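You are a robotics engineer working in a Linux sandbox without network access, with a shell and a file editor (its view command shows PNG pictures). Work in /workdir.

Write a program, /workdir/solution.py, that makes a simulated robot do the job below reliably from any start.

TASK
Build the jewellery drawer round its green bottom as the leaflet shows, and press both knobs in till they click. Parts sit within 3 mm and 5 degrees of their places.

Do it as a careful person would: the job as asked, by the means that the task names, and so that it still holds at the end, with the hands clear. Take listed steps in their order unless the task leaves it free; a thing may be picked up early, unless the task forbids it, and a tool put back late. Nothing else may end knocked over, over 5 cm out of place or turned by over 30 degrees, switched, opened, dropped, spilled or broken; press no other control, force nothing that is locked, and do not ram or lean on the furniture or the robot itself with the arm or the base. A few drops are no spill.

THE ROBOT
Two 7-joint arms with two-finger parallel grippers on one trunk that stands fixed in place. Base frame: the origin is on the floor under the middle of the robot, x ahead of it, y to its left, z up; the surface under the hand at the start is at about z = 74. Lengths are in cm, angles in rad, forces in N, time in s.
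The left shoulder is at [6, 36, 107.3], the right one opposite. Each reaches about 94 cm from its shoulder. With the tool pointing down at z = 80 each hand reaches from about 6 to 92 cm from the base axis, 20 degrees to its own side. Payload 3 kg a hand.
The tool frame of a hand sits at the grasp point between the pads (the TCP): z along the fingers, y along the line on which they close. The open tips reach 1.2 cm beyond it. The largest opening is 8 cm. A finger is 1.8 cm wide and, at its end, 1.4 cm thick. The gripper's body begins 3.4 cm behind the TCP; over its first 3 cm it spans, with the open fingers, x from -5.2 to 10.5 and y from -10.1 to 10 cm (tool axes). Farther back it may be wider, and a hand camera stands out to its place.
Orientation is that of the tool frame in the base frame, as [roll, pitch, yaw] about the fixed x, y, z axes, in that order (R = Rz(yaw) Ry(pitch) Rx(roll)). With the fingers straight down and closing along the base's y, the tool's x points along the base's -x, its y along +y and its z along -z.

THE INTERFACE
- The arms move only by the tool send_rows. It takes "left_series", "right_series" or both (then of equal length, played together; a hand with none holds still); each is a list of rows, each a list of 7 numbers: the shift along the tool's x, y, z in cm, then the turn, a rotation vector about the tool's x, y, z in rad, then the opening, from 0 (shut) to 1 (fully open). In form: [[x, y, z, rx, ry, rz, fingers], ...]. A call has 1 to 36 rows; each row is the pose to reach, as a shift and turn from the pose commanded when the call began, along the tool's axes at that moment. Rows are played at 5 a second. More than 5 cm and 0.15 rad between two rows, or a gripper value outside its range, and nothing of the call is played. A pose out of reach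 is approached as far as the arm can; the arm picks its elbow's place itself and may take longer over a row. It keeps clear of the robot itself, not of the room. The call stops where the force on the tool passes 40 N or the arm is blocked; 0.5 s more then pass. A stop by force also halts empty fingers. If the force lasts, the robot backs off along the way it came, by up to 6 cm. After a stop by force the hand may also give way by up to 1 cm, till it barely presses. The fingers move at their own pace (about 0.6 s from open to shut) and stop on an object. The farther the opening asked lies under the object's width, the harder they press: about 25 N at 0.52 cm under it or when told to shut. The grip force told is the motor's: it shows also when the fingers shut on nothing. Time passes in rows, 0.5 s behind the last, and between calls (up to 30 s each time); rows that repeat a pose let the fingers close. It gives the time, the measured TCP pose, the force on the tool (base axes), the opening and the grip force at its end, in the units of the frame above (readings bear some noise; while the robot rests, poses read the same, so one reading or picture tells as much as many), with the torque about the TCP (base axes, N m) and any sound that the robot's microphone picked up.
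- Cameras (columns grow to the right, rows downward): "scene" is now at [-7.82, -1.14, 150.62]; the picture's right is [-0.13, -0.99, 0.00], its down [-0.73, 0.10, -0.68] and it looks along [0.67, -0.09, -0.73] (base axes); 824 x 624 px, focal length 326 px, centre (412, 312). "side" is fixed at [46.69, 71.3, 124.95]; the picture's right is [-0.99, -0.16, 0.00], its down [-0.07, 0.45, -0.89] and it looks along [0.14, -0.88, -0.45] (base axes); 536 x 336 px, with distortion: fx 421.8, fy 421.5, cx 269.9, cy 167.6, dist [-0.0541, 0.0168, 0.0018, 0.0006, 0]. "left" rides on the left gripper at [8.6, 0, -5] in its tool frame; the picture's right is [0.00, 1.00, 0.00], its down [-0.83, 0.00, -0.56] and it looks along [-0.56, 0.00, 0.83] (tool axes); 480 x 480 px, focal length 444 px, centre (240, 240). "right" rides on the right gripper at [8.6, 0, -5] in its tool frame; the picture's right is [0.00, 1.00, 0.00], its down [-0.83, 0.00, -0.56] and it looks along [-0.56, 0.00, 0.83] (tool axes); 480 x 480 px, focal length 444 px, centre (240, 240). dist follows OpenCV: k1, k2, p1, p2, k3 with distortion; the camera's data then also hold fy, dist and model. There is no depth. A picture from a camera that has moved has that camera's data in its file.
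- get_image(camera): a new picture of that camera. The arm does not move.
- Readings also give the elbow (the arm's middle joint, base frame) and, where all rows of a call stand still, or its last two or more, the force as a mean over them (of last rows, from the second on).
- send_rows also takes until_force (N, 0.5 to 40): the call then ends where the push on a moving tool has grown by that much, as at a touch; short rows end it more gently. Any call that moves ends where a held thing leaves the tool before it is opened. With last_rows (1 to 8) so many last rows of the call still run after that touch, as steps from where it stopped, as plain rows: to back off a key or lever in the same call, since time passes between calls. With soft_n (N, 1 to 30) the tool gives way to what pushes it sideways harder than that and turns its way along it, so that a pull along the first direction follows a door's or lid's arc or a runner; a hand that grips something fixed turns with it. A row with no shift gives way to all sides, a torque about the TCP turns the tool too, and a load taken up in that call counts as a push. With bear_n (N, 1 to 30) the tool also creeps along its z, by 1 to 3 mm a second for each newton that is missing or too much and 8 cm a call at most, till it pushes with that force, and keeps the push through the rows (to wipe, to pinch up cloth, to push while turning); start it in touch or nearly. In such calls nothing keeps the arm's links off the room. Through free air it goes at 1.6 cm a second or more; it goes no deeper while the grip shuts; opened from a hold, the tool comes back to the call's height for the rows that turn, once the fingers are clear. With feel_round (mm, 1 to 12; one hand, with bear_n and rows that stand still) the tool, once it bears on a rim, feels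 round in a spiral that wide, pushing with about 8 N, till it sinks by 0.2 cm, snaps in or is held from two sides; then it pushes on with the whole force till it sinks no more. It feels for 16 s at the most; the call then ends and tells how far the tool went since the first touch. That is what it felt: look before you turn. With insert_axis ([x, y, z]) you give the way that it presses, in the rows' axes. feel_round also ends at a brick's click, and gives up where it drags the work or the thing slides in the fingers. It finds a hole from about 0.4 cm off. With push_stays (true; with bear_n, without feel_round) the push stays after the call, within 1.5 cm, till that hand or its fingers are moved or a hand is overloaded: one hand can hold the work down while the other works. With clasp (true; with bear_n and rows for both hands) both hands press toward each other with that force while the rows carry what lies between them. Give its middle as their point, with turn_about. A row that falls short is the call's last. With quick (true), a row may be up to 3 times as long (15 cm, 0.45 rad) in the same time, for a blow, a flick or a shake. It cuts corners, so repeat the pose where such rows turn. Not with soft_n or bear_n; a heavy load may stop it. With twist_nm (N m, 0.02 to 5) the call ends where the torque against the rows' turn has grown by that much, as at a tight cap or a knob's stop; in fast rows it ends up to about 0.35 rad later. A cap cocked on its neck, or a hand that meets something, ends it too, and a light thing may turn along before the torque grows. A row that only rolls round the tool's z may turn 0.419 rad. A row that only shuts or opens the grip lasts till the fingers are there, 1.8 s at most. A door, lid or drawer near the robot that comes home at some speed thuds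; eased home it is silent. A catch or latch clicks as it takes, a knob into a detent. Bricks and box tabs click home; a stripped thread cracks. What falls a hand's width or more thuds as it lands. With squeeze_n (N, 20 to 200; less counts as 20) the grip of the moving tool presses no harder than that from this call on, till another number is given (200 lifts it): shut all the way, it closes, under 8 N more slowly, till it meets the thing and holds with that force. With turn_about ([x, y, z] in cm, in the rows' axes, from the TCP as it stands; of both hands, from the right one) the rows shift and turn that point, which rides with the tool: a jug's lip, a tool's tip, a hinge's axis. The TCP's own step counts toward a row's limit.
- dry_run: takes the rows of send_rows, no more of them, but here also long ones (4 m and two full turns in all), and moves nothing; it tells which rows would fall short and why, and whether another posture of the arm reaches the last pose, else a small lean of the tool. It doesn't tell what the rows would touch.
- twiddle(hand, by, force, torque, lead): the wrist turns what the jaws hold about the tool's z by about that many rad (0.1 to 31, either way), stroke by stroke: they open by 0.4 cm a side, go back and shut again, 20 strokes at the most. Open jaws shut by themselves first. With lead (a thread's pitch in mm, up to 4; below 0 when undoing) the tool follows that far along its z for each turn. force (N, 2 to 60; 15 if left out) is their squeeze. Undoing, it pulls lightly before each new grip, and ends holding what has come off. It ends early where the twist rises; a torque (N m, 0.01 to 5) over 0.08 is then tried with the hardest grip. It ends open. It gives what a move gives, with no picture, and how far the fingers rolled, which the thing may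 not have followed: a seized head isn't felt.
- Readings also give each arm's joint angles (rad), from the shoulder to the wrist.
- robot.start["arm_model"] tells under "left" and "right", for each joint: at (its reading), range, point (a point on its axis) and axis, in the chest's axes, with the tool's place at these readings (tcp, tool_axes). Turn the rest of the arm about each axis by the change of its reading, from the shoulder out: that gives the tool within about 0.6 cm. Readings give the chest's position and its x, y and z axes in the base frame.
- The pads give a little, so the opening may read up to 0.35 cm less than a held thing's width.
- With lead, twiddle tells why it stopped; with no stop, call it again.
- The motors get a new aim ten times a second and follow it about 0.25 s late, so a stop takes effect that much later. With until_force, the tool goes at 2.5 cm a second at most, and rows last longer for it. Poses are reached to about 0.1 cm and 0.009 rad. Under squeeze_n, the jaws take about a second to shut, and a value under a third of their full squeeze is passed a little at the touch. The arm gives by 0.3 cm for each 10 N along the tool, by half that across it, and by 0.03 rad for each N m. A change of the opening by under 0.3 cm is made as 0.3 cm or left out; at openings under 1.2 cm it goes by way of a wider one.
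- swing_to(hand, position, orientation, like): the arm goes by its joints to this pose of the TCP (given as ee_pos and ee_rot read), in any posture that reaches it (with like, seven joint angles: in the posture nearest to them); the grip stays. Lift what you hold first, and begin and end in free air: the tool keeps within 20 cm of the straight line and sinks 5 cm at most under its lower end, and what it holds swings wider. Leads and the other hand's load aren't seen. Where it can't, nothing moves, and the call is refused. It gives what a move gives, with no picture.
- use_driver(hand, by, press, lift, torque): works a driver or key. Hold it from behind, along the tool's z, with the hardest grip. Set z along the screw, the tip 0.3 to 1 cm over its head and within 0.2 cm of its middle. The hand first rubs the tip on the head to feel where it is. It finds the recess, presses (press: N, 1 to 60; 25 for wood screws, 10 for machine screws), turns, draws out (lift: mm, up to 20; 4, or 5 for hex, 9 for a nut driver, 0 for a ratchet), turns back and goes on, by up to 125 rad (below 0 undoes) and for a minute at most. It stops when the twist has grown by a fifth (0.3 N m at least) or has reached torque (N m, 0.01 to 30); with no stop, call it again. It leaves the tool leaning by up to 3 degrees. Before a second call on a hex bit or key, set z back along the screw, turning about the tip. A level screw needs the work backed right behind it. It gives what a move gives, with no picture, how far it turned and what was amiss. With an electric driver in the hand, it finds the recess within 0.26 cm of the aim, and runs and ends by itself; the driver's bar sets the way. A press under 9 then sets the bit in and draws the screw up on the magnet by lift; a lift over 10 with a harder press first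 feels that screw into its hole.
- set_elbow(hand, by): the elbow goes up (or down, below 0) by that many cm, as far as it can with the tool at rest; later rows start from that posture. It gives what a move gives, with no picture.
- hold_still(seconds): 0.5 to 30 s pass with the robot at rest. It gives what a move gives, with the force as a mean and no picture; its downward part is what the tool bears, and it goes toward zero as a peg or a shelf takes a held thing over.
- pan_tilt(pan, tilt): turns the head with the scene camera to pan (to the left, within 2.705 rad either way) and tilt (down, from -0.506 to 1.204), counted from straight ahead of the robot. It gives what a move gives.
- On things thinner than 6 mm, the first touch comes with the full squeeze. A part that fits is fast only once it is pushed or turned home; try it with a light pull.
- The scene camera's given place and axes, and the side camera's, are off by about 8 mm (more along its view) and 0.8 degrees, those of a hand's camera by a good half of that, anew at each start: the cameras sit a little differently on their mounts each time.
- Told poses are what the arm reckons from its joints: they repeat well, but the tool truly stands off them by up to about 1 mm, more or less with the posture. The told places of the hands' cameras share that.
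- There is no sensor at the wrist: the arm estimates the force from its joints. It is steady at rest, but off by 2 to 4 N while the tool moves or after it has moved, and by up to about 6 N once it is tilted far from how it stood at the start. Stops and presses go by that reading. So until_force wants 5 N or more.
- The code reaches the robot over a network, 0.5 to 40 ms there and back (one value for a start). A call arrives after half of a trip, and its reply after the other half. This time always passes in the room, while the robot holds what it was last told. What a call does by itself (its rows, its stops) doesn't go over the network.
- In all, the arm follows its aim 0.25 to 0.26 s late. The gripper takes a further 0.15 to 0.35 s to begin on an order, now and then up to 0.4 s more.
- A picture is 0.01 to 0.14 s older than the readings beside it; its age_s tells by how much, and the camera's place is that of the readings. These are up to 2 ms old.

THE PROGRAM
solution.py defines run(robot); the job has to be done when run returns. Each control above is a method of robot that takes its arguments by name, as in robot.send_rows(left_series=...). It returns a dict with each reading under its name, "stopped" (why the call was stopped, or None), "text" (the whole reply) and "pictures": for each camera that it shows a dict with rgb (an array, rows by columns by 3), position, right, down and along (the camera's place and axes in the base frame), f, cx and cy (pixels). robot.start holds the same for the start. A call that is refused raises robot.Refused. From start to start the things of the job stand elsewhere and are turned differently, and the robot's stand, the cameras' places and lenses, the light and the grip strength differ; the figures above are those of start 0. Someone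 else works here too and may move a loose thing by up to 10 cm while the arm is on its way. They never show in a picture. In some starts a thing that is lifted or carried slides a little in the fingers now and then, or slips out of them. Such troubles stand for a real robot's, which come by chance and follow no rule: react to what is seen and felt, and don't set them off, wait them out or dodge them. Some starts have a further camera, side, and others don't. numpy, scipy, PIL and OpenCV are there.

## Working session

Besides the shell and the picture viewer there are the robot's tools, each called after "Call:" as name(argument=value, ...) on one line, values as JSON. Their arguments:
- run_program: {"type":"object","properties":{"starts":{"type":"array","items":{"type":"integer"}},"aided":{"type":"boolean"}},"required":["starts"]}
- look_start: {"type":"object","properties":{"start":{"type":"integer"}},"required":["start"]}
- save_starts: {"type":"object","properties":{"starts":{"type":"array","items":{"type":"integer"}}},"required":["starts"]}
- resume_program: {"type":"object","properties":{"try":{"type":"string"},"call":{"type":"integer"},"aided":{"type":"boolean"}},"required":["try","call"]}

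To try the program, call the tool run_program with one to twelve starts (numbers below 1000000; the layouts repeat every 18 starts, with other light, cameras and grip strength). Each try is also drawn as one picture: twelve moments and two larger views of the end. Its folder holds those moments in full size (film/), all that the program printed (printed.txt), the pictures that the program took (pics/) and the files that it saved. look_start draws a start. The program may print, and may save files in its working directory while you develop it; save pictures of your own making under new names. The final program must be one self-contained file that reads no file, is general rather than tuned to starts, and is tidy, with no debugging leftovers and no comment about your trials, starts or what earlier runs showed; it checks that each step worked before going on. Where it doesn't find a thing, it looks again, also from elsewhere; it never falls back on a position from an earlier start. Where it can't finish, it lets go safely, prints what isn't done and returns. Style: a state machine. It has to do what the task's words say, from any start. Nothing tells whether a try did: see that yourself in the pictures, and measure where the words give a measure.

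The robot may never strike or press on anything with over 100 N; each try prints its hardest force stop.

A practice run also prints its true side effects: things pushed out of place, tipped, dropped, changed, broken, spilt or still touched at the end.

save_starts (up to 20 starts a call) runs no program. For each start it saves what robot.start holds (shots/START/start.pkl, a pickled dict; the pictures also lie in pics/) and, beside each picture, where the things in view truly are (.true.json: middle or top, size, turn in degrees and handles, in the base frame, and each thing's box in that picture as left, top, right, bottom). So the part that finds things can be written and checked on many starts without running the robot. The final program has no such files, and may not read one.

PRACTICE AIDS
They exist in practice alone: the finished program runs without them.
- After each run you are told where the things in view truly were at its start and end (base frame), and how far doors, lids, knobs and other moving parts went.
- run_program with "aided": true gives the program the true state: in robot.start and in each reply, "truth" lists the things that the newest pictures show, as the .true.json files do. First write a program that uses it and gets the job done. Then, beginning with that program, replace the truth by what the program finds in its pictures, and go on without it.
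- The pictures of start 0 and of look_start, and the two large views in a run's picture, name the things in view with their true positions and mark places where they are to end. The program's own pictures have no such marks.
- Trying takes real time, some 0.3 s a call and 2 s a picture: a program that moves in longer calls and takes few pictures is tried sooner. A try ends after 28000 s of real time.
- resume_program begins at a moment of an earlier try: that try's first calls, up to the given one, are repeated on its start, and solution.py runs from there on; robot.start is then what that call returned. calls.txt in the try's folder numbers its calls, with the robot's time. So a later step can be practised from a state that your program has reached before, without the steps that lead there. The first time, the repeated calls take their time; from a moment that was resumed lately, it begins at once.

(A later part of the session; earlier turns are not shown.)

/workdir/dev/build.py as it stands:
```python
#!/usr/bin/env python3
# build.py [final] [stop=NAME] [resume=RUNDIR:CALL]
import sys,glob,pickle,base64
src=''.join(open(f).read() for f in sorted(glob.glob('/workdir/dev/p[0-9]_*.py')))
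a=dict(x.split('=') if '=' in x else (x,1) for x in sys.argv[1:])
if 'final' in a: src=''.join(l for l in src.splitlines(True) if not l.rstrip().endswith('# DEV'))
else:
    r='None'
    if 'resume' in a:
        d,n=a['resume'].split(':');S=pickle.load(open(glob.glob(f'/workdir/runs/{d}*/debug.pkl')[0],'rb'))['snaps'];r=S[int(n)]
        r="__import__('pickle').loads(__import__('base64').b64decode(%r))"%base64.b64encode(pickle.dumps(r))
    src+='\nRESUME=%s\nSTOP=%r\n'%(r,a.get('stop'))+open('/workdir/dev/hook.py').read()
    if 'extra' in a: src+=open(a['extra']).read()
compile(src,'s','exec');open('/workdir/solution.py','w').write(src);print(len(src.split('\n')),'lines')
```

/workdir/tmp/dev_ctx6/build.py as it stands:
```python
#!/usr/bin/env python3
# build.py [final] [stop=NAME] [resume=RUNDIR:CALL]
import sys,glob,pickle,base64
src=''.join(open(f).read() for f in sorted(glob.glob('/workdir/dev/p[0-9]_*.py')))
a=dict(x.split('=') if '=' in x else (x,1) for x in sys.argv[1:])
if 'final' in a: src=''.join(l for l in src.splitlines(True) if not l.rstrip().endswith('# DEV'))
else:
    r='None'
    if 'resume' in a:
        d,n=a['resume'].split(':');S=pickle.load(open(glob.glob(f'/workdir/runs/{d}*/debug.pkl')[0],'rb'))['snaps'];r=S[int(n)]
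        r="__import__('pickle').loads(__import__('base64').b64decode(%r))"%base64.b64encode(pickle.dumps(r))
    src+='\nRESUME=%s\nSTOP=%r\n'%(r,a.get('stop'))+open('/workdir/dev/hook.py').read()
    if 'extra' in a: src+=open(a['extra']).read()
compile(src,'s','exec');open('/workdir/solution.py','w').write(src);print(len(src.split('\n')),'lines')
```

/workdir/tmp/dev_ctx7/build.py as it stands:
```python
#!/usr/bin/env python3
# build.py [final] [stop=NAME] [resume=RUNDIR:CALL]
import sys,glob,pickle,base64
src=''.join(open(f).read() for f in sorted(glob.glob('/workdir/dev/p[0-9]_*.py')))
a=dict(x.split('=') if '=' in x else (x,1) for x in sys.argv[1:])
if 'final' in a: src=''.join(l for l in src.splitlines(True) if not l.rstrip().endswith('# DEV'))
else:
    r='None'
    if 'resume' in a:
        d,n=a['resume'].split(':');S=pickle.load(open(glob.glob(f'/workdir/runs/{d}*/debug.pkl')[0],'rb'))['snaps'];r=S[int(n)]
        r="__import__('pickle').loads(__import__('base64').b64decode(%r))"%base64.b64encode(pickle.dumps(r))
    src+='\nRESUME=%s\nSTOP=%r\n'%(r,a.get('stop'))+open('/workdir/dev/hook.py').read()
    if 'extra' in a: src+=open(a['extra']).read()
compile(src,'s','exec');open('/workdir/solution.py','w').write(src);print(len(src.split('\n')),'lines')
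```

View /workdir/tmp/a.png

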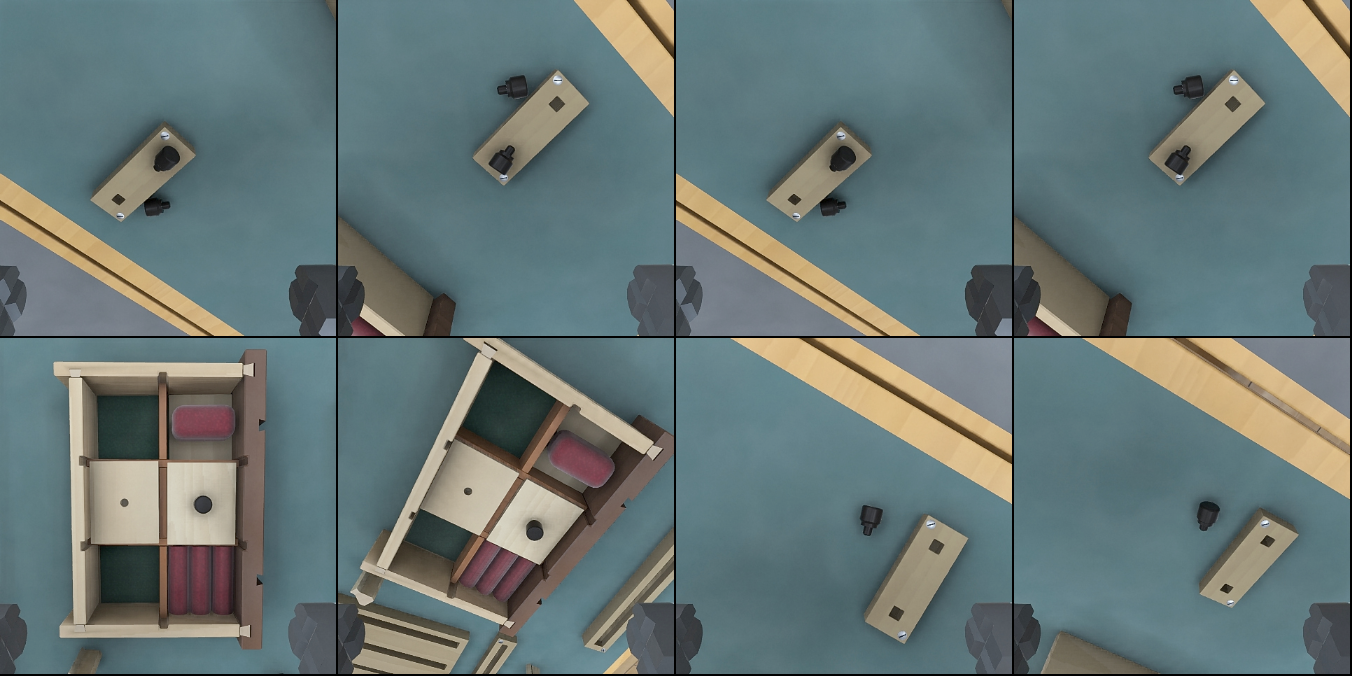

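```bash
cd /workdir && python3 dev/build.py && wc -l dev/p*.py solution.py && cat dev/p5_job.py
```

```text
2526 lines
   113 dev/p0_math.py
   401 dev/p1_shapes.py
   459 dev/p2_vision.py
   214 dev/p3_arm.py
   499 dev/p4_plan.py
   754 dev/p5_job.py
  2525 solution.py
  4965 total


# ---------------------------------------------------------------------------------------- the job

class State(enum.Enum):
    """The states of the job; each names the method of Job that carries it out."""
    SURVEY = "survey"
    REVIEW = "review"
    SEARCH = "search"
    PLAN = "plan"
    SLIDE_BOTTOM = "slide_bottom"
    DRAW_OUT = "draw_out"
    PICK = "pick"
    HOLD_OUT = "hold_out"
    SET_DOWN = "set_down"
    APPROACH = "approach"
    ALIGN = "align"
    LOWER = "lower"
    SNAP_IN = "snap_in"
    LET_GO = "let_go"
    PRESS_HOME = "press_home"
    CHECK = "check"
    PUT_BACK = "put_back"
    RELEASE = "release"
    FINISH = "finish"
    DONE = "done"


class Job:
    """The state machine. Each state returns the next one, or raises Trouble and leaves that to recover."""

    ROUNDS, TROUBLES = 24, 10  # what one step of the leaflet may take at the most
    NUDGES = ((0, 0), (0, 0), (0.08, 0), (-0.08, 0), (0, 0.08), (0, -0.08))

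    def __init__(self, robot):
        self.arms = [Arm(robot, "left"), Arm(robot, "right")]
        self.fixed, self.loose, self.built = [], [], {}
        self.missing, self.stuck, self.pending = [], [], []
        self.mat = self.site = self.move = self.doubtful = None
        self.approved, self.clicked, self.proud = set(), set(), {}
        self.rounds, self.troubles, self.overviews = collections.Counter(), collections.Counter(), 0

    def run(self, state=State.SURVEY):
        while state is not State.DONE:
            try:
                state = getattr(self, state.value)()
            except Exception as trouble:
                state = self.recover(state, trouble)
        undone = [step.name for step in STEPS if not self.done(step)]
        print("Not done: " + ", ".join(undone) if undone else "The drawer is built and both knobs have clicked.")

    @property
    def arm(self):
        """The working arm."""
        return self.arms[0]

    @property
    def holder(self):
        """The arm that holds something, if one does."""
        return next((arm for arm in self.arms if arm.load), None)

    @property
    def scene(self):
        things = [*self.fixed, *self.loose, *self.built.values()]
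        return [thing for thing in things if thing not in self.missing] + [arm.hand() for arm in self.arms[1:] if arm.load]

    @property
    def step(self):
        """The first step of the leaflet whose part is not in the drawer."""
        return next((step for step in STEPS if step.name not in self.built), None)

    @property
    def task(self):
        return self.step.name if self.step else "last check"

    @property
    def bottom(self):
        return self.built["bottom"]

    @property
    def stand(self):
        return next(thing for thing in self.fixed if thing.kind == "stand")

    @property
    def unracked(self):
        """The loose things that do not stand in a rack."""
        racks = [thing for thing in self.fixed if thing.kind == "rack"]
        return [thing for thing in self.loose if room(thing.corners, racks) > -0.2 or not thing.upright]

    def done(self, step):
        return step.name in self.approved and (step.kind != "knob" or step.name in self.clicked)

    def others(self, thing):
        return [other for other in self.scene if other is not thing]

    # -- getting about

    def use(self, arm):
        """Makes an arm the working one, with the other out of the way unless it holds something out."""
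        if arm is not self.arm:
            if not self.arm.load:
                self.travel(self.arm.rest)
            self.arms.reverse()
        return arm

    def partner(self, arm):
        return self.arms[arm is self.arm]

    def travel(self, goal, opening=8.0):
        """Takes the working hand up, across and down to a pose; empty fingers are set once they are clear."""
        arm = self.arm
        opening = arm.opening if arm.load else opening
        route = plan_route(arm, goal, arm.gap if arm.load else opening, self.others(arm.load and arm.load.thing))
        if apart(arm.aim, route[0])[0] > 0.1:
            arm.go(route[0], stride=1.5, dwell=0)
        arm.opening = opening
        low = apart(route[-2], goal)[0] > 0.1
        arm.go(*route[1:-1], stride=3.0 if arm.load else 4.0, dwell=0 if low else 2)
        if low:
            arm.go(goal, stride=1.2, dwell=2)

    def untwist(self):
        """Sets an arm right whose elbow has wandered far to one side."""
        for arm in list(self.arms):
            if abs(arm.joints[2]) > 1.0 and not arm.load:
                self.travel(self.use(arm).rest)
                arm.untwist()

    def views_of(self, target, distance, count):
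        """Pictures of a point from some sides, by the working arm if it gets there."""
        self.untwist()
        options = []
        for arm in self.arms:
            if not options or len(options[0][1]) < count:
                options.append((arm, list(itertools.islice(vantages(arm, self.partner(arm), target, distance, self.scene), count))))
        arm, poses = max(options, key=lambda option: len(option[1]))
        if not poses:
            raise Trouble("no camera gets a view of the place")
        self.use(arm)
        views = []
        for pose in poses:
            self.travel(pose)
            views.append(arm.look())
        return views

    def close_views(self, thing, count):
        return self.views_of(thing.middle, 20 + 0.55 * thing.shape.size.max(), count)

    def overview(self):
        """Pictures of the whole table by both hands, from above all that stands on it; each time from other places."""
        dx, dy, twist = ((0, 0, 0), (-3, 4, 0.3), (-2, -3, -0.3))[self.overviews % 3]
        self.overviews += 1
        views = []
        for arm in self.arms:
            arm.move(shift(z=max(105 - arm.pose[2, 3], 0)) @ arm.aim)
            arm.opening = 5.0
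            arm.go(arm.rest)
        for arm in self.arms:
            for x, y, distance, yaw, slant in (
                    (45, 33, 39.5, 0, 0), (62, 33, 39.5, 0, 0.1), (82, 33, 42, 0, 0.42), (80, 10, 42.5, 0, 0.46),
                    (62, 10, 40, 0, 0.15), (45, 10, 39.5, 0, 0), (56, 8, 41, -1.3, 0.2), (64, 5, 44, -2.4, 0.5),
                    (72, 15, 44, -0.6, 0.55), (66, 28, 42, 1.0, 0.3)):
                target = (x + dx, (y + dy) * arm.side, TABLE)
                arm.move(arm.aiming(target, distance, (yaw + twist * (not yaw)) * arm.side, slant), dwell=2)
                views.append(arm.look())
            arm.go(arm.rest)
        return views

    # -- states: finding things

    def survey(self):
        """Calibrates the hand cameras and finds the whole kit."""
        views = self.overview()
        for arm in self.arms:
            own = [view for view in views if view.arm is arm]
            arm.mount = mean_pose([inverse(view.tool) @ view.told for view in own])
            calibrate(arm, own)
        self.take_stock(Finder(views))
        return State.PLAN

    def take_stock(self, finder):
        found, racks = [], []
        for kinds, count, stance in KIT:
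            left = list(kinds)
            for _ in range(count):
                thing, merit = finder.find(left, stance, found + racks)
                if merit < 0.2 / self.overviews:
                    raise Trouble(f"a {left[0]} is not in sight")
                found.append(thing)
                if len(left) > 1:
                    left.remove(thing.kind)
            for members, height in RACKS:
                if kinds[0] == members[-1]:
                    racks.append(rack_under([thing for thing in found if thing.kind in members], height))
        for thing in found:
            thing.home = thing.pose
        self.mat = finder.area
        self.fixed = racks + [thing for thing in found if thing.kind in ("leaflet", "stand")]
        self.loose = [thing for thing in found if thing.kind in HOLDS]
        self.built = {"bottom": next(thing for thing in found if thing.kind == "bottom")}
        self.bottom.pose = self.bottom.pose @ spin(Z, np.pi * (self.bottom.pose[0, 1] < 0))

    def review(self):
        """Looks over the whole table for things that are no longer where they were."""
        views = self.overview()
        for thing in self.loose:
            if thing not in self.missing and refit(replace(thing), views, self.others(thing), 0.1).support < 0.35:
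                self.missing.append(thing)
        return State.PLAN

    def search(self):
        """Looks for a missing thing round its last place and then all over the table, and goes close to make sure."""
        thing, scene = self.missing[0], self.scene
        last = settled(thing.shape, thing.pose, scene)
        area = region([*self.mat.corners[:, :2], *(thing.middle[:2] + ring(11))])
        for wide in (False, True):
            views = self.overview() if wide else self.views_of([*thing.middle[:2], TABLE], 36, 3)
            places = []
            for pose in Finder(views, area, scene).sightings(thing.kind) + [last]:
                place = carry(pose, thing.shape.middle)
                if len(places) < 3 and all(norm(place - earlier) > 5 for earlier in places):
                    places.append(place)
                    finder = Finder(self.close_views(replace(thing, pose=pose), 3), area, scene)
                    poses, berths = ([pose for pose in group if norm(carry(pose, thing.shape.middle) - place) < 5]
                                     for group in ([last] + finder.sightings(thing.kind), self.berths(thing)))
                    match, support = finder.match(thing.kind, poses[:10], berths)
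                    if support > 0.5 - 0.02 * self.troubles[self.task]:
                        return self.found_again(thing, match)
        raise Trouble(f"the {thing.kind} is not in sight")

    def berths(self, thing):
        """The places that are made for a thing: in its rack, in the stand and in the drawer."""
        poses = [thing.home]
        if thing.kind == "knob":
            poses += [self.stand.pose @ hole for hole in HOLES]
        if self.step and self.step.kind == thing.kind:
            poses.append(guided_pose(self.step, self.built))
        return poses

    def found_again(self, thing, match):
        """Takes note of where a thing is; one that has come to rest in its seat counts as built in."""
        print(f"found the {thing.kind} at {match.middle.round(1)}")
        self.missing.remove(thing)
        if norm(match.middle - thing.middle) > 1:
            thing.failures.clear()
            self.stuck.clear()
        if thing is not self.bottom:
            thing.pose, thing.steady = match.pose, match.steady
            step = self.step
            if (step and step.kind == thing.kind and thing.upright and misfit(step, thing, self.built) < 0.9
                    and abs(thing.pose[2, 3] - TABLE - step.place[2]) < 0.3):
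                self.build_in(step, thing)
                return State.CHECK
            return State.PLAN
        ahead = thing.pose[:3, 1] if len(self.built) > 1 else X
        motion = match.pose @ spin(Z, np.pi * (match.pose[:3, 1] @ ahead < 0)) @ inverse(thing.pose)
        for part in self.built.values():
            part.pose = motion @ part.pose
        self.site = None
        self.approved.clear()
        self.pending = [State.CHECK, State.REVIEW]
        return State.PLAN

    def build_in(self, step, thing):
        self.loose.remove(thing)
        self.built[step.name] = thing
        thing.pose, thing.steady = shift(z=TABLE + step.place[2] - thing.pose[2, 3]) @ level(thing.pose), True

    def track(self, thing, views, reach):
        """Measures a resting thing anew, and makes sure that it is there."""
        start, lenience = thing.pose, 0.85 ** len(thing.failures)
        fit = refit(thing, views, self.scene, reach)
        if fit.support < 0.42 * lenience or (thing.steady and fit.weakest < 0.25 * lenience):
            thing.pose = start
            raise Lost(thing, "is not where it was")

    # -- states: deciding what comes next

    def plan(self):
        """Chooses between searching, clearing the site, sliding the bottom and the leaflet's next step."""
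        step = self.step
        self.rounds[self.task] += 1
        if self.rounds[self.task] > self.ROUNDS or self.troubles[self.task] > self.TROUBLES:
            return State.FINISH
        if self.holder:
            self.use(self.partner(self.holder))
            if not self.begin(self.moves_from_hand(step)):
                raise Trouble("the other hand cannot take the part over")
            return State.PICK
        self.untwist()
        if self.missing:
            return State.SEARCH
        if self.pending:
            return self.pending.pop()
        if step is None:
            return State.FINISH
        free = self.unracked
        if len(self.built) == 1 and "bottom" not in self.approved:
            return self.clear_site(free)
        self.site = self.bottom.pose
        obstacles = in_the_way(free, self.site, self.site)
        if len(self.built) == 1:
            obstacles += [thing for thing in free if hemmed_in(thing, self.site, self.fixed, self.arms)]
        things = sorted((thing for thing in self.loose if thing.kind == step.kind), key=lambda thing: (
            len(thing.failures) // 3, thing not in obstacles, not thing.upright, norm(thing.middle - self.site[:3, 3])))
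        moves = itertools.chain(
            *[self.moves_aside(thing, self.arms) for thing in obstacles if thing not in things],
            *[self.moves_onward(thing, step, self.arms) for thing in things],
            *[self.moves_to_hand(thing) for thing in things],
            *[self.moves_aside(thing, self.arms, step) for thing in things])
        return State.PICK if self.begin(moves) else State.DRAW_OUT

    def clear_site(self, free):
        """Chooses the site and takes away what is in the way; if that cannot be done, it chooses another."""
        if self.site is None:
            movable = [thing for thing in free if thing not in self.stuck]
            self.site = plan_site(self.bottom, movable, self.fixed + self.stuck, self.arms)
        obstacles = in_the_way(free, self.bottom.pose, self.site)
        if not obstacles:
            return State.SLIDE_BOTTOM
        if self.begin(itertools.chain(*[self.moves_aside(thing, self.arms) for thing in obstacles])):
            return State.PICK
        self.site, self.stuck = None, self.stuck + obstacles
        raise Trouble("the site cannot be cleared")

    def begin(self, moves):
        """Takes the first of the moves that its arm can make; tells whether there is one."""
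        for move in itertools.islice(untried_first(moves), 60):
            pick, place = move.grip.on(move.thing), move.seat.locate() @ move.grip.tool
            goals = [pick @ shift(z=-9), pick, shift(z=move.seat.entry + 5) @ place, shift(z=move.seat.release) @ place]
< truncated lines 341-473 >
...= arm.pose[2, 3] - tool[2, 3]
            if short > 0.3:
                arm.go(arm.aim @ shift(z=-3), stride=1)
                raise Lost(thing, "is not free for the fingers")
            arm.move(shift(z=max(short, 0) + 0.08) @ tool, dwell=2)
        arm.grip(0, squeeze_n=25 if thing.shape.colour == "red" else 60)
        if not -0.4 < arm.gap - grip.width < 0.25:
            gap = arm.gap
            arm.grip(grip.opening)
            raise Lost(thing, f"is not in the fingers, which have shut to {gap:.1f} cm")
        giver, origin = self.arms[1], thing.pose
        if giver.load:
            origin = None
            giver.grip(8)
            giver.go(giver.aim @ shift(z=-8), giver.rest)
        arm.load = Load(thing, grip, origin, arm.look(), self.scene)
        arm.go(shift(z=1.2) @ arm.aim, stride=0.3, dwell=0)
        return State.HOLD_OUT if seat.offer else State.APPROACH if seat.anchors else State.SET_DOWN

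    def hold_out(self):
        """Holds a board upright in the air."""
        arm, load = self.arm, self.arm.load
        self.travel(self.move.seat.locate() @ inverse(load.pose))
        if load.watch(arm.look(), self.scene):
            self.travel(self.move.seat.locate() @ inverse(load.pose))
        load.thing.pose, load.thing.steady = arm.pose @ load.pose, False
        return State.PLAN

    def set_down(self):
        """Lowers the held thing onto a free spot till it touches; a board that has swung is pressed level."""
        arm, load, seat = self.arm, self.arm.load, self.move.seat
        load.watch(arm.look(), self.scene)
        tool, corners = seat.locate() @ inverse(load.first), load.thing.shape.corners
        sag = carry(tool @ load.first, corners)[:, 2].min() - carry(tool @ load.pose, corners)[:, 2].min()
        self.travel(shift(z=seat.entry + max(sag, 0)) @ tool)
        if arm.feel(shift(z=-0.4) @ tool, force=6) and load.size > 10 and arm.pose[2, 3] > tool[2, 3] + 0.2:
            arm.feel(shift(z=-0.3) @ tool, force=14)
        if arm.pose[2, 3] > tool[2, 3] + 0.9:
            raise Trouble(f"something is in the way of the {load.thing.kind}")
        return State.LET_GO

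    # -- states: fitting a part

    def seat_tool(self, height):
        """The tool's pose with the held thing at a height over its seat, on its way in."""
        step, load, place = self.move.seat.step, self.arm.load, self.move.seat.locate()
        aside = self.NUDGES[self.move.attempt] + (read_off(step.dodge, height) if step else np.zeros(2))
        ahead, down = read_off(step.dip, height) if step else (0, 0)
        far = unit((place @ self.move.grip.tool)[:3, 0] * [-1, -1, 0])
        offset = height * Z + self.bottom.pose[:3, :2] @ aside + ahead * far
        return nudged(place, np.r_[offset, 2 * down / load.size * np.cross(Z, far)], place[:3, 3]) @ inverse(load.pose)

    def height(self):
        """How far the held thing is over its seat."""
        return (self.arm.pose @ self.arm.load.pose - self.move.seat.locate())[2, 3]

    def sight_in(self):
        """Measures the held thing, and the seat's anchors in a new picture and the first."""
        load, anchors = self.arm.load, self.move.seat.anchors
        views = self.move.views = self.move.views[:1] + [self.arm.look()]
        load.watch(views[-1], self.scene)
        for view in views:
            view.load = Thing(load.thing.kind, view.tool @ load.pose)
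        fit = Fit(anchors, views, resting(0.12, 0.004, 0.07), self.others(load.thing)).ground()
        if fit.support < 0.3:
            fit.undo()
            raise Trouble(f"the place for the {load.thing.kind} is not where it was")

    def approach(self):
        """Carries the part over its seat and looks at both."""
        self.travel(self.seat_tool(self.move.seat.entry + 5))
        self.move.views = []
        self.sight_in()
        return State.ALIGN

    def align(self):
        """Looks again from close by and brings the part exactly over its seat."""
        arm, seat = self.arm, self.move.seat
        arm.go(self.seat_tool(seat.entry + 0.9), stride=0.8, dwell=2)
        self.sight_in()
        if hand_room(self.seat_tool(seat.release), arm.gap, self.others(self.move.thing)) < -0.5:
            raise Trouble(f"the {self.move.thing.kind} sits too far askew in the fingers")
        arm.settle(self.seat_tool(seat.entry + 0.4), carry(arm.load.pose, self.move.thing.shape.bounds.corners))
        return State.LOWER

    def lower(self):
        """Lowers the part by feel, watching that it does not swing in the fingers; if it is caught, it is lifted again."""
        arm, move, seat = self.arm, self.move, self.move.seat
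        arm.clicks, last, swung = 0, seat.release or -0.4, False
        heights = np.linspace(seat.entry + 0.4, last, 2 + int((seat.entry - last) / 0.9))
        for upper, height in zip(heights, heights[1:]):
            arm.trim()
            touched = arm.feel(*map(self.seat_tool, np.linspace(upper, height, 2 + int((upper - height) / 0.18))[1:]))
            if arm.load.size > 10 or (seat.step and (touched or height == last)):
                swung = arm.load.watch(arm.look(), self.scene, drops=()) and self.askew() > 0.2
            if touched or swung:
                break
        if seat.step and not swung and not seat.release and move.thing.kind != "knob":
            self.push_down(seat.step)
        if not swung and self.height() < seat.release + 0.45:
            return State.SNAP_IN if seat.step and move.thing.kind == "knob" else State.LET_GO
        print(f"the {move.thing.kind} is caught {self.height():.2f} cm over its seat")
        arm.go(shift(z=seat.entry + 0.7 - self.height()) @ arm.aim, stride=0.4, dwell=0)
        if move.attempt + 1 == len(self.NUDGES):
            raise Trouble(f"the {move.thing.kind} does not go in")
        move.attempt += 1
        return State.ALIGN

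    def askew(self):
        """How far the held thing's ends or edges lie off their places, apart from its height."""
        corners = carry(self.arm.load.pose, self.move.thing.shape.bounds.corners)
        return norm(carry(self.arm.pose, corners) - carry(self.seat_tool(self.height()), corners)).max()

    def push_down(self, step):
        """Seats a board that stands a little high: off the bottom's rim if it may rest on that, else by a push."""
        arm, outward = self.arm, self.bottom.pose[:3, :2] @ step.outward
        if 0.1 < self.height() < 1.2:
            arm.feel(self.seat_tool(-0.9), force=14, stride=0.1)
        if 0.3 < self.height() < 0.8 and outward.any():
            arm.move(pose_of(0.3 * outward) @ arm.aim, stride=0.1)
            arm.feel(pose_of(0.3 * outward) @ self.seat_tool(-0.6), force=10, stride=0.1)
            arm.feel(self.seat_tool(self.height()), force=8, stride=0.1)

    def snap_in(self):
        """Presses the held knob in till it clicks."""
        arm = self.arm
        for force in (20, 30):
            if not arm.clicks:
                arm.feel(shift(z=-2) @ arm.aim, force=force, stride=0.1)
        if arm.clicks:
            self.clicked.add(self.move.seat.step.name)
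        return State.LET_GO

    def let_go(self):
        """Opens the fingers and lifts the hand clear."""
        arm, thing, seat = self.arm, self.move.thing, self.move.seat
        thing.pose, thing.steady = seat.locate() @ seat.rests, True
        if seat.step:
            self.build_in(seat.step, thing)
        arm.grip(arm.gap + (0.55 if seat.anchors else 1.0))
        arm.go(shift(z=max(2.5, TABLE + 6.6 - arm.aim[2, 3])) @ arm.aim, stride=0.6, dwell=0)
        if not seat.step:
            if not seat.anchors and thing not in self.missing:
                self.track(thing, self.close_views(thing, 2), 0.3)
            return State.PLAN
        self.doubtful = seat.step
        return State.PRESS_HOME if thing.kind == "pull" or (thing.kind == "knob" and not arm.clicks) else State.CHECK

    def press_home(self):
        """Presses a part down with the shut fingertips, and feels how high it stands."""
        step = self.doubtful
        part, pose = self.built[step.name], guided_pose(step, self.built)
        size, force = part.shape.size, {"pull": 20, "knob": 30, "roll": 7, "pillow": 7}.get(step.kind, 14)
        along = np.eye(3)[size[:2].argmax()] * size[:2].max()
        self.proud[step.name] = 0.0
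        for share in (-0.3, 0.3) if norm(along) > 6 else (0,):
            top = share * along + part.shape.high[2] * Z
            points = carry(pose, [top + [u, v, 0] for u, v in ((0, 0), (0, 0.4), (0, -0.4), (0.4, 0), (-0.4, 0))])
            touch = plan_touch(points, 0.0, np.zeros(3), yaw_of(pose), self.arms, self.others(part))
            if touch:
                arm, tool = touch
                self.use(arm).grip(0, squeeze_n=20)
                self.travel(shift(z=max(step.entry, 2) + 0.6) @ tool, 0.0)
                arm.clicks = 0
                arm.feel(shift(z=-0.6) @ tool, force=6)
                if force > 7:
                    arm.feel(shift(z=-2) @ arm.aim, force=force, stride=0.1)
                self.proud[step.name] = max(self.proud[step.name], arm.pose[2, 3] - tool[2, 3])
                if arm.clicks:
                    self.clicked.add(step.name)
                arm.go(shift(z=2) @ arm.aim, stride=0.5, dwell=0)
        return State.CHECK

    # -- states: checking

    def check(self):
        """Looks at the drawer; presses down a part that stands high, and takes out one that is not in its place."""
        views = self.views_of(self.bottom.middle + 2 * Z, 27, 2)
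        for reach in (0.2, 1.0):
            whole = Fit(list(self.built.values()), views, resting(reach, 0.06 * reach, 0.08), self.scene)
            if whole.support > 0.35:
                break
            whole.undo()
        else:
            raise Lost(self.bottom, "is not where it was")
        if "end" not in self.built:
            Fit([self.bottom], views, resting(0.12, 0.008, 1e-4), self.scene)
        flaws = [(step, self.flaw(step, views)) for step in STEPS if step.name in self.built]
        whole.ground()
        for step, flaw in reversed(flaws):
            if not flaw:
                self.approved.add(step.name)
                continue
            print(f"the {step.name} {flaw}")
            self.approved.discard(step.name)
            if flaw == "stands high" and step.name not in self.proud:
                self.doubtful = step
                return State.PRESS_HOME
            if not any(mate[0] == step.name for later in STEPS if later.name in self.built for mate in later.mates):
                self.take_out(step)
        return State.PLAN

    def flaw(self, step, views):
        """Measures a built-in part, and tells what is wrong with it, if anything."""
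        part, scene = self.built[step.name], self.others(self.built[step.name])
        size = part.shape.size.max()
        if step.kind.endswith("divider") and "front cover" in self.built:
            return None
        if step.name in self.approved and "end" in self.built:
            glance = Fit([replace(part)], views, resting(0.04, 0.05 / size, 0.03), scene)
            if glance.support > 0.25 or glance.count < 60:
                return None
        seated = Fit([part], views, resting(0.12, 0.15 / size, 1e-4), scene)
        probe = replace(part, steady=False)
        free = refit(probe, views, scene, 0.25)
        rise = (probe.corners - part.corners)[:, 2].max()
        off = inverse(guided_pose(step, self.built)) @ drawer_frame(step.name, part, self.bottom.pose) @ PLACES[step.name]  # DEV
        LOG.write(f"  FLAW {step.name}: off {off[:3, 3].round(2)} turned {yaw_of(off):.3f} support {seated.support:.2f} free {free.support:.2f} rise {rise:.2f} proud {self.proud.get(step.name)}\n")  # DEV
        if step.name in self.clicked:
            return None
        if step.kind == "knob" and step.name not in self.proud:
            return "stands high"
        if free.support > seated.support + 0.12 and rise > 0.25 and self.proud.get(step.name, 1) > 0.3:
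            return "stands high"
        if seated.support < 0.25:
            return "is not in its place"
        if misfit(step, part, self.built) > 1:
            return "sits askew"
        return None

    def take_out(self, step):
        """Counts a part as loose again; it is looked for and then fitted anew."""
        part = self.built.pop(step.name)
        self.loose.append(part)
        self.missing.append(part)
        self.proud.pop(step.name, None)
        self.troubles[step.name] += 1

    # -- states: trouble and the end

    def recover(self, state, trouble):
        """Tells the state that follows a trouble."""
        print(f"{state.value}: {trouble}")
        self.troubles[self.task] += 1
        count = self.troubles[self.task]
        if isinstance(trouble, Lost) and trouble.thing not in self.missing:
            self.missing.append(trouble.thing)
        if state in (State.PICK, State.HOLD_OUT, State.APPROACH, State.ALIGN, State.LOWER):
            self.move.thing.failures.append((self.move.arm, self.move.grip))
        self.pending = [State.CHECK] + [State.REVIEW] * (count % 2 == 0) if self.built else []
        if state in (State.FINISH, State.RELEASE) and count > self.TROUBLES:
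            return State.DONE
        if self.holder:
            return State.RELEASE if state is State.PUT_BACK or count > self.TROUBLES else State.PUT_BACK
        if count > self.TROUBLES:
            return State.FINISH
        return State.PLAN if self.built else State.SURVEY

    def put_back(self):
        """Chooses where the held thing is set down after a trouble: where it came from, or on a free spot."""
        arm = self.use(self.holder)
        load, origin = arm.load, arm.load.origin
        arm.load.origin, load.thing.pose = None, arm.pose @ load.pose
        if origin is not None:
            self.move = Move(load.thing, arm, load.grip, Seat(lambda: origin))
        else:
            self.move = next(self.moves_aside(load.thing, [arm], grips=[replace(load.grip, skew=None)]), None)
        return State.SET_DOWN if self.move else State.RELEASE

    def release(self):
        """Lets the held thing straight down till it touches, and opens the fingers."""
        arm = self.use(self.holder)
        load = arm.load
        arm.feel(shift(z=TABLE - arm.aim[2, 3]) @ arm.aim, force=6, stride=0.4)
        load.thing.pose = arm.pose @ load.pose
        arm.grip(arm.gap + 1.5)
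        arm.move(shift(z=7) @ arm.aim, stride=0.6)
        raise Lost(load.thing, "has been let go")

    def finish(self):
        """Takes both hands clear."""
        if self.holder:
            return State.PUT_BACK
        for arm in self.arms:
            arm.move(shift(z=max(TABLE + 14 - arm.aim[2, 3], 0)) @ arm.aim, stride=1.5)
        for arm in list(self.arms):
            self.travel(self.use(arm).rest)
        return State.DONE


def run(robot):
    Job(robot).run()
```

```bash
cd /workdir && cat dev/p3_arm.py && cat dev/sub.py && cat tmp/e.py | head -30
```

```text
# ------------------------------------------------------------------------------------------- arms

class Load:
    """A thing in the fingers. pose is its pose in the tool frame; seen is the same as pictures have it."""

    PIVOT = (0, 0, 0.4)

    def __init__(self, thing, grip, origin, view, scene):
        self.thing, self.grip, self.origin, self.width = thing, grip, origin, view.arm.gap
        self.size = thing.shape.size.max()
        off = inverse(view.tool) @ thing.pose @ grip.tool
        thing.pose = view.tool @ pose_of(off[:3, 3] * [1, 0, 1], turn_of(off) * Y) @ inverse(grip.tool)
        fit = Fit([thing], [view], freedom((0.08, 0.04, 0.05), (0.002, 0.003, 0.002), view.tool), scene)
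        if thing.steady and grip.square:
            fit.ground()
        self.pose = self.first = self.seen = inverse(view.tool) @ thing.pose
        for _ in range(2):
            self.seen, fit = self.measure(view, scene, self.seen, 0.08, 0.08, 0.1 / self.size)
        self.support, self.count = fit.support, fit.count

    def measure(self, view, scene, start, sideways, down, swing):
        """Fits the thing with the freedom that it has: it can slide between the pads and swing about their middle."""
        probe = Thing(self.thing.kind, view.tool @ start)
        spread = freedom((sideways, 0.015, down), (0.002, swing, 0.002), view.tool)
        spread[:3] += np.cross(spread[3:].T, probe.middle - carry(view.tool, self.PIVOT)).T
        fit = Fit([probe], [view], spread, [other for other in scene if other is not self.thing])
        return inverse(view.tool) @ probe.pose, fit

    def watch(self, view, scene, drops=(0.6, 1.2)):
        """Follows the thing if it has slid, swung or dropped some way in the fingers; tells whether it has."""
        still = self.measure(view, scene, self.seen, 0.02, 0.02, 0.003)[1]
        self.count = max(self.count, still.count)
        if still.support > 0.93 * self.support and still.weakest > 0.3:
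            return False
        far = min(0.4, 0.08 * self.size)
        starts = [(0, 0, (0.25 * far, 0.75 * far, 0.15 / self.size), 0.04), (0, 0, (far, far, 0.05), 0.04)]
        if self.size > 3:
            starts += [(0, swing, (0.03, 0.03, 0.025), 0) for swing in np.linspace(-0.6, 0.6, 13)]
            starts += [(drop, swing, (0.2, 0.15, 0.035), 0.1)
                       for drop in drops for swing in np.linspace(-0.6, 0.6, 9)]
        options, present = [], still.support + 0.25 * (still.weakest + 1 - still.doubt)
        for drop, swing, spread, handicap in starts:
            seen, fit = self.measure(view, scene, nudged(self.seen, np.r_[drop * Z, swing * Y], self.PIVOT), *spread)
            if drop and fit.weakest > 0.25:
                seen, fit = self.measure(view, scene, seen, 0.1, 0.1, 0.3 / self.size)
            if fit.weakest > 0.25 and fit.count > 0.5 * self.count and fit.pixels_from(view.tool @ self.seen) > 6:
                options.append((fit.support + 0.5 * fit.weakest - present - handicap, seen))
        gain, seen = max(options, key=lambda option: option[0], default=(0, None))
        if gain < 0.125:
            return False
        slide = norm(carry(seen, self.thing.shape.corners) - carry(self.seen, self.thing.shape.corners)).max()
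        print(f"the {self.thing.kind} has moved {slide:.2f} cm in the fingers")
        self.pose, self.seen = seen @ inverse(self.seen) @ self.pose, seen
        return True


class Arm:
    """One arm with its gripper and its camera."""

    UPPER_ARM, FOREARM, WRIST_OFFSET, FLANGE = 32.66, 39.27, 8.8, 20.68
    ROLL_RANGE, LEAST_BEND = 2.65, -0.24

    def __init__(self, robot, name):
        self.robot, self.name = robot, name
        self.side = 1 if name == "left" else -1
        self.shoulder = np.array([6.0, 36.0 * self.side, 107.3])
        self.rest = shift(52, 50 * self.side, 106) @ DOWN
        self.clicks, self.load = 0, None
        self.read(robot.start)
        self.aim, self.opening = self.pose, min(self.gap, 8.0)
        self.mount = inverse(self.pose) @ told_pose(robot.start["pictures"][name])
        self.correction = np.eye(4)
        self.mat = np.log([87, 116, 117])

    def read(self, reply):
        turn = Rotation.from_euler("xyz", reply[self.name + "_ee_rot"]).as_rotvec()
        self.pose = pose_of(reply[self.name + "_ee_pos"], turn)
        self.gap = reply[self.name + "_finger_gap"]
        self.joints, self.stop = reply[self.name + "_joint angles"], reply.get("stopped")
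        self.clicks += bool(re.search("heard:.*(snap|click)", reply.get("text", "")))

    def look(self):
        return View(self.robot.get_image(camera=self.name)["pictures"][self.name], self)

    def hand(self):
        """The hand as an obstacle."""
        return Thing("hand", self.pose, Shape(make_fingers(self.gap) + PALM + WRIST))

    def aiming(self, target, distance, yaw=0.0, slant=0.0):
        """The tool pose at which the camera looks at a point, slanting ahead from straight down."""
        camera = (pose_of(target) @ spin(Z, yaw) @ spin(Y, np.pi - slant) @ spin(Z, np.pi / 2)
                  @ shift(z=-distance))
        return camera @ inverse(self.mount)

    def bearings(self, pose):
        """The tool's turn about the vertical, unwound to suit the wrist; its lean; the wrist's roll."""
        rotation = Rotation.from_matrix((pose @ DOWN)[:3, :3])
        _, _, z, w = rotation.as_quat()
        wrist = carry(pose, [0, 0, -self.FLANGE]) - self.shoulder
        middle = np.arctan2(wrist[1], wrist[0]) - self.side * np.pi / 4
        roll = wrap(2 * np.arctan2(z, w) - middle)
        lean = (Rotation.from_rotvec(-(middle + roll) * Z) * rotation).as_rotvec()
        return middle + roll, lean, roll

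    def slack(self, pose):
        """How far within the arm's reach a pose lies; below zero it is out of reach."""
        wrist = carry(inverse(pose), self.shoulder) + [0, 0, self.FLANGE]
        out = norm(wrist[:2]) - self.WRIST_OFFSET
        stretch, roll = np.hypot(out, wrist[2]), self.bearings(pose)[2]
        forearm = (self.FOREARM ** 2 + stretch ** 2 - self.UPPER_ARM ** 2) / (2 * self.FOREARM * stretch)
        bend = np.arctan2(wrist[2], out) + np.arcsin(np.clip(forearm, -1, 1))
        return min(self.UPPER_ARM + self.FOREARM - 1.23 - stretch, stretch - 26,
                   20 * (self.ROLL_RANGE - abs(roll)), 15 * (bend - self.LEAST_BEND))

    def between(self, start, goal, stride=4.0, turn=0.12):
        """Evenly spaced poses after start up to goal."""
        (yaw0, lean0, _), (yaw1, lean1, _) = self.bearings(start), self.bearings(goal)
        if apart(start, goal)[1] < 0.3:
            yaw1 = yaw0 + wrap(yaw1 - yaw0)
        way = goal[:3, 3] - start[:3, 3]
        angle = np.hypot(yaw1 - yaw0, norm(lean1 - lean0))
        count = int(np.ceil(max(norm(way) / stride, angle / turn, 1) - 1e-6))
        return [pose_of(start[:3, 3] + t * way, (yaw0 + t * (yaw1 - yaw0)) * Z)
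                @ pose_of(turn=lean0 + t * (lean1 - lean0)) @ DOWN
                for t in np.arange(1, count + 1) / count]

    def rows(self, poses):
        """The rows that lead through poses, with the turns kept continuous past half a turn."""
        rows, last = [], np.zeros(3)
        for step in inverse(self.aim) @ poses:
            turn = turn_of(step)
            last = min(turn, turn - 2 * np.pi * unit(turn), key=lambda option: norm(option - last))
            rows.append([*step[:3, 3], *last, self.opening / 8])
        return {self.name + "_series": np.array(rows).tolist()}

    def reaches(self, other, *goals):
        """Whether the robot's dry run gets to the goals in turn, once the other arm is out of the way."""
        away = [other.aim] if other.load else other.between(other.aim, other.rest, 25, 0.6)
        poses, keys = [self.aim] * len(away), set()
        for goal in goals:
            poses += self.between(poses[-1], goal, 25, 0.6)
            keys.add(len(poses))
        try:
            reply = self.robot.dry_run(**self.rows(poses), **other.rows(away + away[-1:] * (len(poses) - len(away))))
        except self.robot.Refused:
            return True
        short = re.search(self.name + r" hand would fall short: row ([\d, ]+)", reply["text"])
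        return not short or not keys & set(map(int, re.findall(r"\d+", short[1])))

    def play(self, poses, **options):
        """Runs through the poses; tells whether the arm got to the last without a stop."""
        for first in range(0, len(poses), 36):
            chunk = poses[first:first + 36]
            reply = self.robot.send_rows(**self.rows(chunk), **options)
            self.read(reply)
            short = "out of reach" in reply["text"]
            self.aim = self.pose if self.stop or short else chunk[-1]
            if self.load and (self.gap < 0.5 * self.load.width or "left the tool" in (self.stop or "")):
                load, self.load = self.load, None
                load.thing.pose = self.pose @ load.pose
                raise Lost(load.thing, "has slipped out of the fingers")
            distance, angle = apart(self.pose, chunk[-1])
            if self.stop or (short and (distance > 0.3 or angle > 0.03)):
                return False
        return True

    def move(self, *goals, stride=4.0, dwell=1, **options):
        poses, start = [], self.aim
        for goal in goals:
            poses += self.between(start, goal, stride, min(0.12, 0.05 * stride + 0.01))
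            start = goal
        return self.play(poses + [start] * dwell, **options)

    def go(self, *goals, **options):
        """A move through free air, which must not be cut short."""
        if not self.move(*goals, **options):
            raise Trouble(f"the {self.name} arm did not get there: {self.stop or 'out of reach'}")

    def untwist(self):
        """Swings the arm into its plain posture, at its place of rest."""
        angles = Rotation.from_matrix(self.rest[:3, :3]).as_euler("xyz")
        plain = [0.3 * self.side, -0.1, 0.0, 2.3, 0.0, 1.0, 0.3 * self.side]
        self.read(self.robot.swing_to(hand=self.name, position=self.rest[:3, 3].tolist(),
                                      orientation=angles.tolist(), like=plain))
        self.aim = self.pose if self.stop else self.rest

    def feel(self, *goals, force=7, stride=0.2):
        """A slow move that ends at a touch; tells whether there was one."""
        return not self.move(*goals, stride=stride, until_force=force)

    def trim(self):
        """Lets the next move make up for half of the present error, other than in height."""
        error = self.pose @ inverse(self.aim)
        step = np.r_[(self.pose[:3, 3] - self.aim[:3, 3]) * [1, 1, 0], turn_of(error)]
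        self.aim = nudged(self.aim, 0.55 * step, self.aim[:3, 3])

    def settle(self, goal, points, within=0.045):
        """Goes to a pose and corrects till the points (tool frame) are level with their places."""
        self.go(goal, stride=0.6)
        for _ in range(4):
            if norm((carry(self.pose, points) - carry(goal, points))[:, :2]).max() < within:
                break
            self.trim()
            self.go(goal)

    def grip(self, opening, **options):
        self.load, self.opening = None, float(np.clip(opening, 0, 8))
        self.play([self.aim] * 6, **options)


def told_pose(picture):
    axes = np.array([picture["right"], picture["down"], picture["along"]]).T
    return pose_of(picture["position"], Rotation.from_matrix(axes).as_rotvec())
def sub(f,*pairs):
    f='/workdir/dev/'+{'0':'p0_math','1':'p1_shapes','2':'p2_vision','3':'p3_arm','4':'p4_plan','5':'p5_job'}.get(str(f),f)+'.py';p=open(f).read()
    for a,b in zip(pairs[::2],pairs[1::2]):
        assert p.count(a)==1,(f,a,p.count(a))
        p=p.replace(a,b)
    open(f,'w').write(p)
import sys; sys.path.insert(0,'/workdir/dev')
from sub import sub
sub(4,'abs(tip) * grip.width / 2 * Z','abs(tip) * (grip.width / 2 + 0.8) * Z',
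'''def plan_site(''','''def hemmed_in(thing, site, fixed, arms):
    """Whether the drawer's walls would leave the hands no plain grip on a thing that lies where it was found."""
    scene = fixed + [Thing("drawer", site, DRAWER)]
    return (apart(thing.pose, thing.home)[0] < 1 and thing.corners[:, 2].max() < TABLE + 2
            and not any(usable(thing, square_grips(thing), arms, scene)))


def plan_site(''',
'''def plan_route(''','''def plan_drags(thing, mat, arms, scene):
    """Touches on top of a thing, each with a way that draws it into the open and into reach; the best first."""
    def merit(way):
        far = min(norm((points[0] + way - arm.shoulder)[:2]) for arm in arms)
        return (sum(room(thing.skin + t * way, scene) for t in (0.2, 0.6, 1))
                - 0.5 * max(far - 68, 0) - max(mat.distance(points[0] + way), 0))

    points = carry(thing.pose, thing.shape.centroid) + np.insert([(0, 0), *ring(0.4)[::4]], 2, 0, axis=1)
    points[:, 2] = surface(points, [thing])
    snug = min(room(thing.skin, scene), 0.3) - 0.1
    for way in sorted(np.insert(ring(4.0), 2, 0, axis=1), key=merit, reverse=True):
        if all(room(thing.skin + t * way, scene) > snug for t in (0.2, 0.6, 1)):
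            touch = plan_touch(points, 0.0, way, 0.0, arms, scene)
            if touch:
                yield touch, way


def plan_route(''')
sub(5,'''    SLIDE_BOTTOM = "slide_bottom"
```

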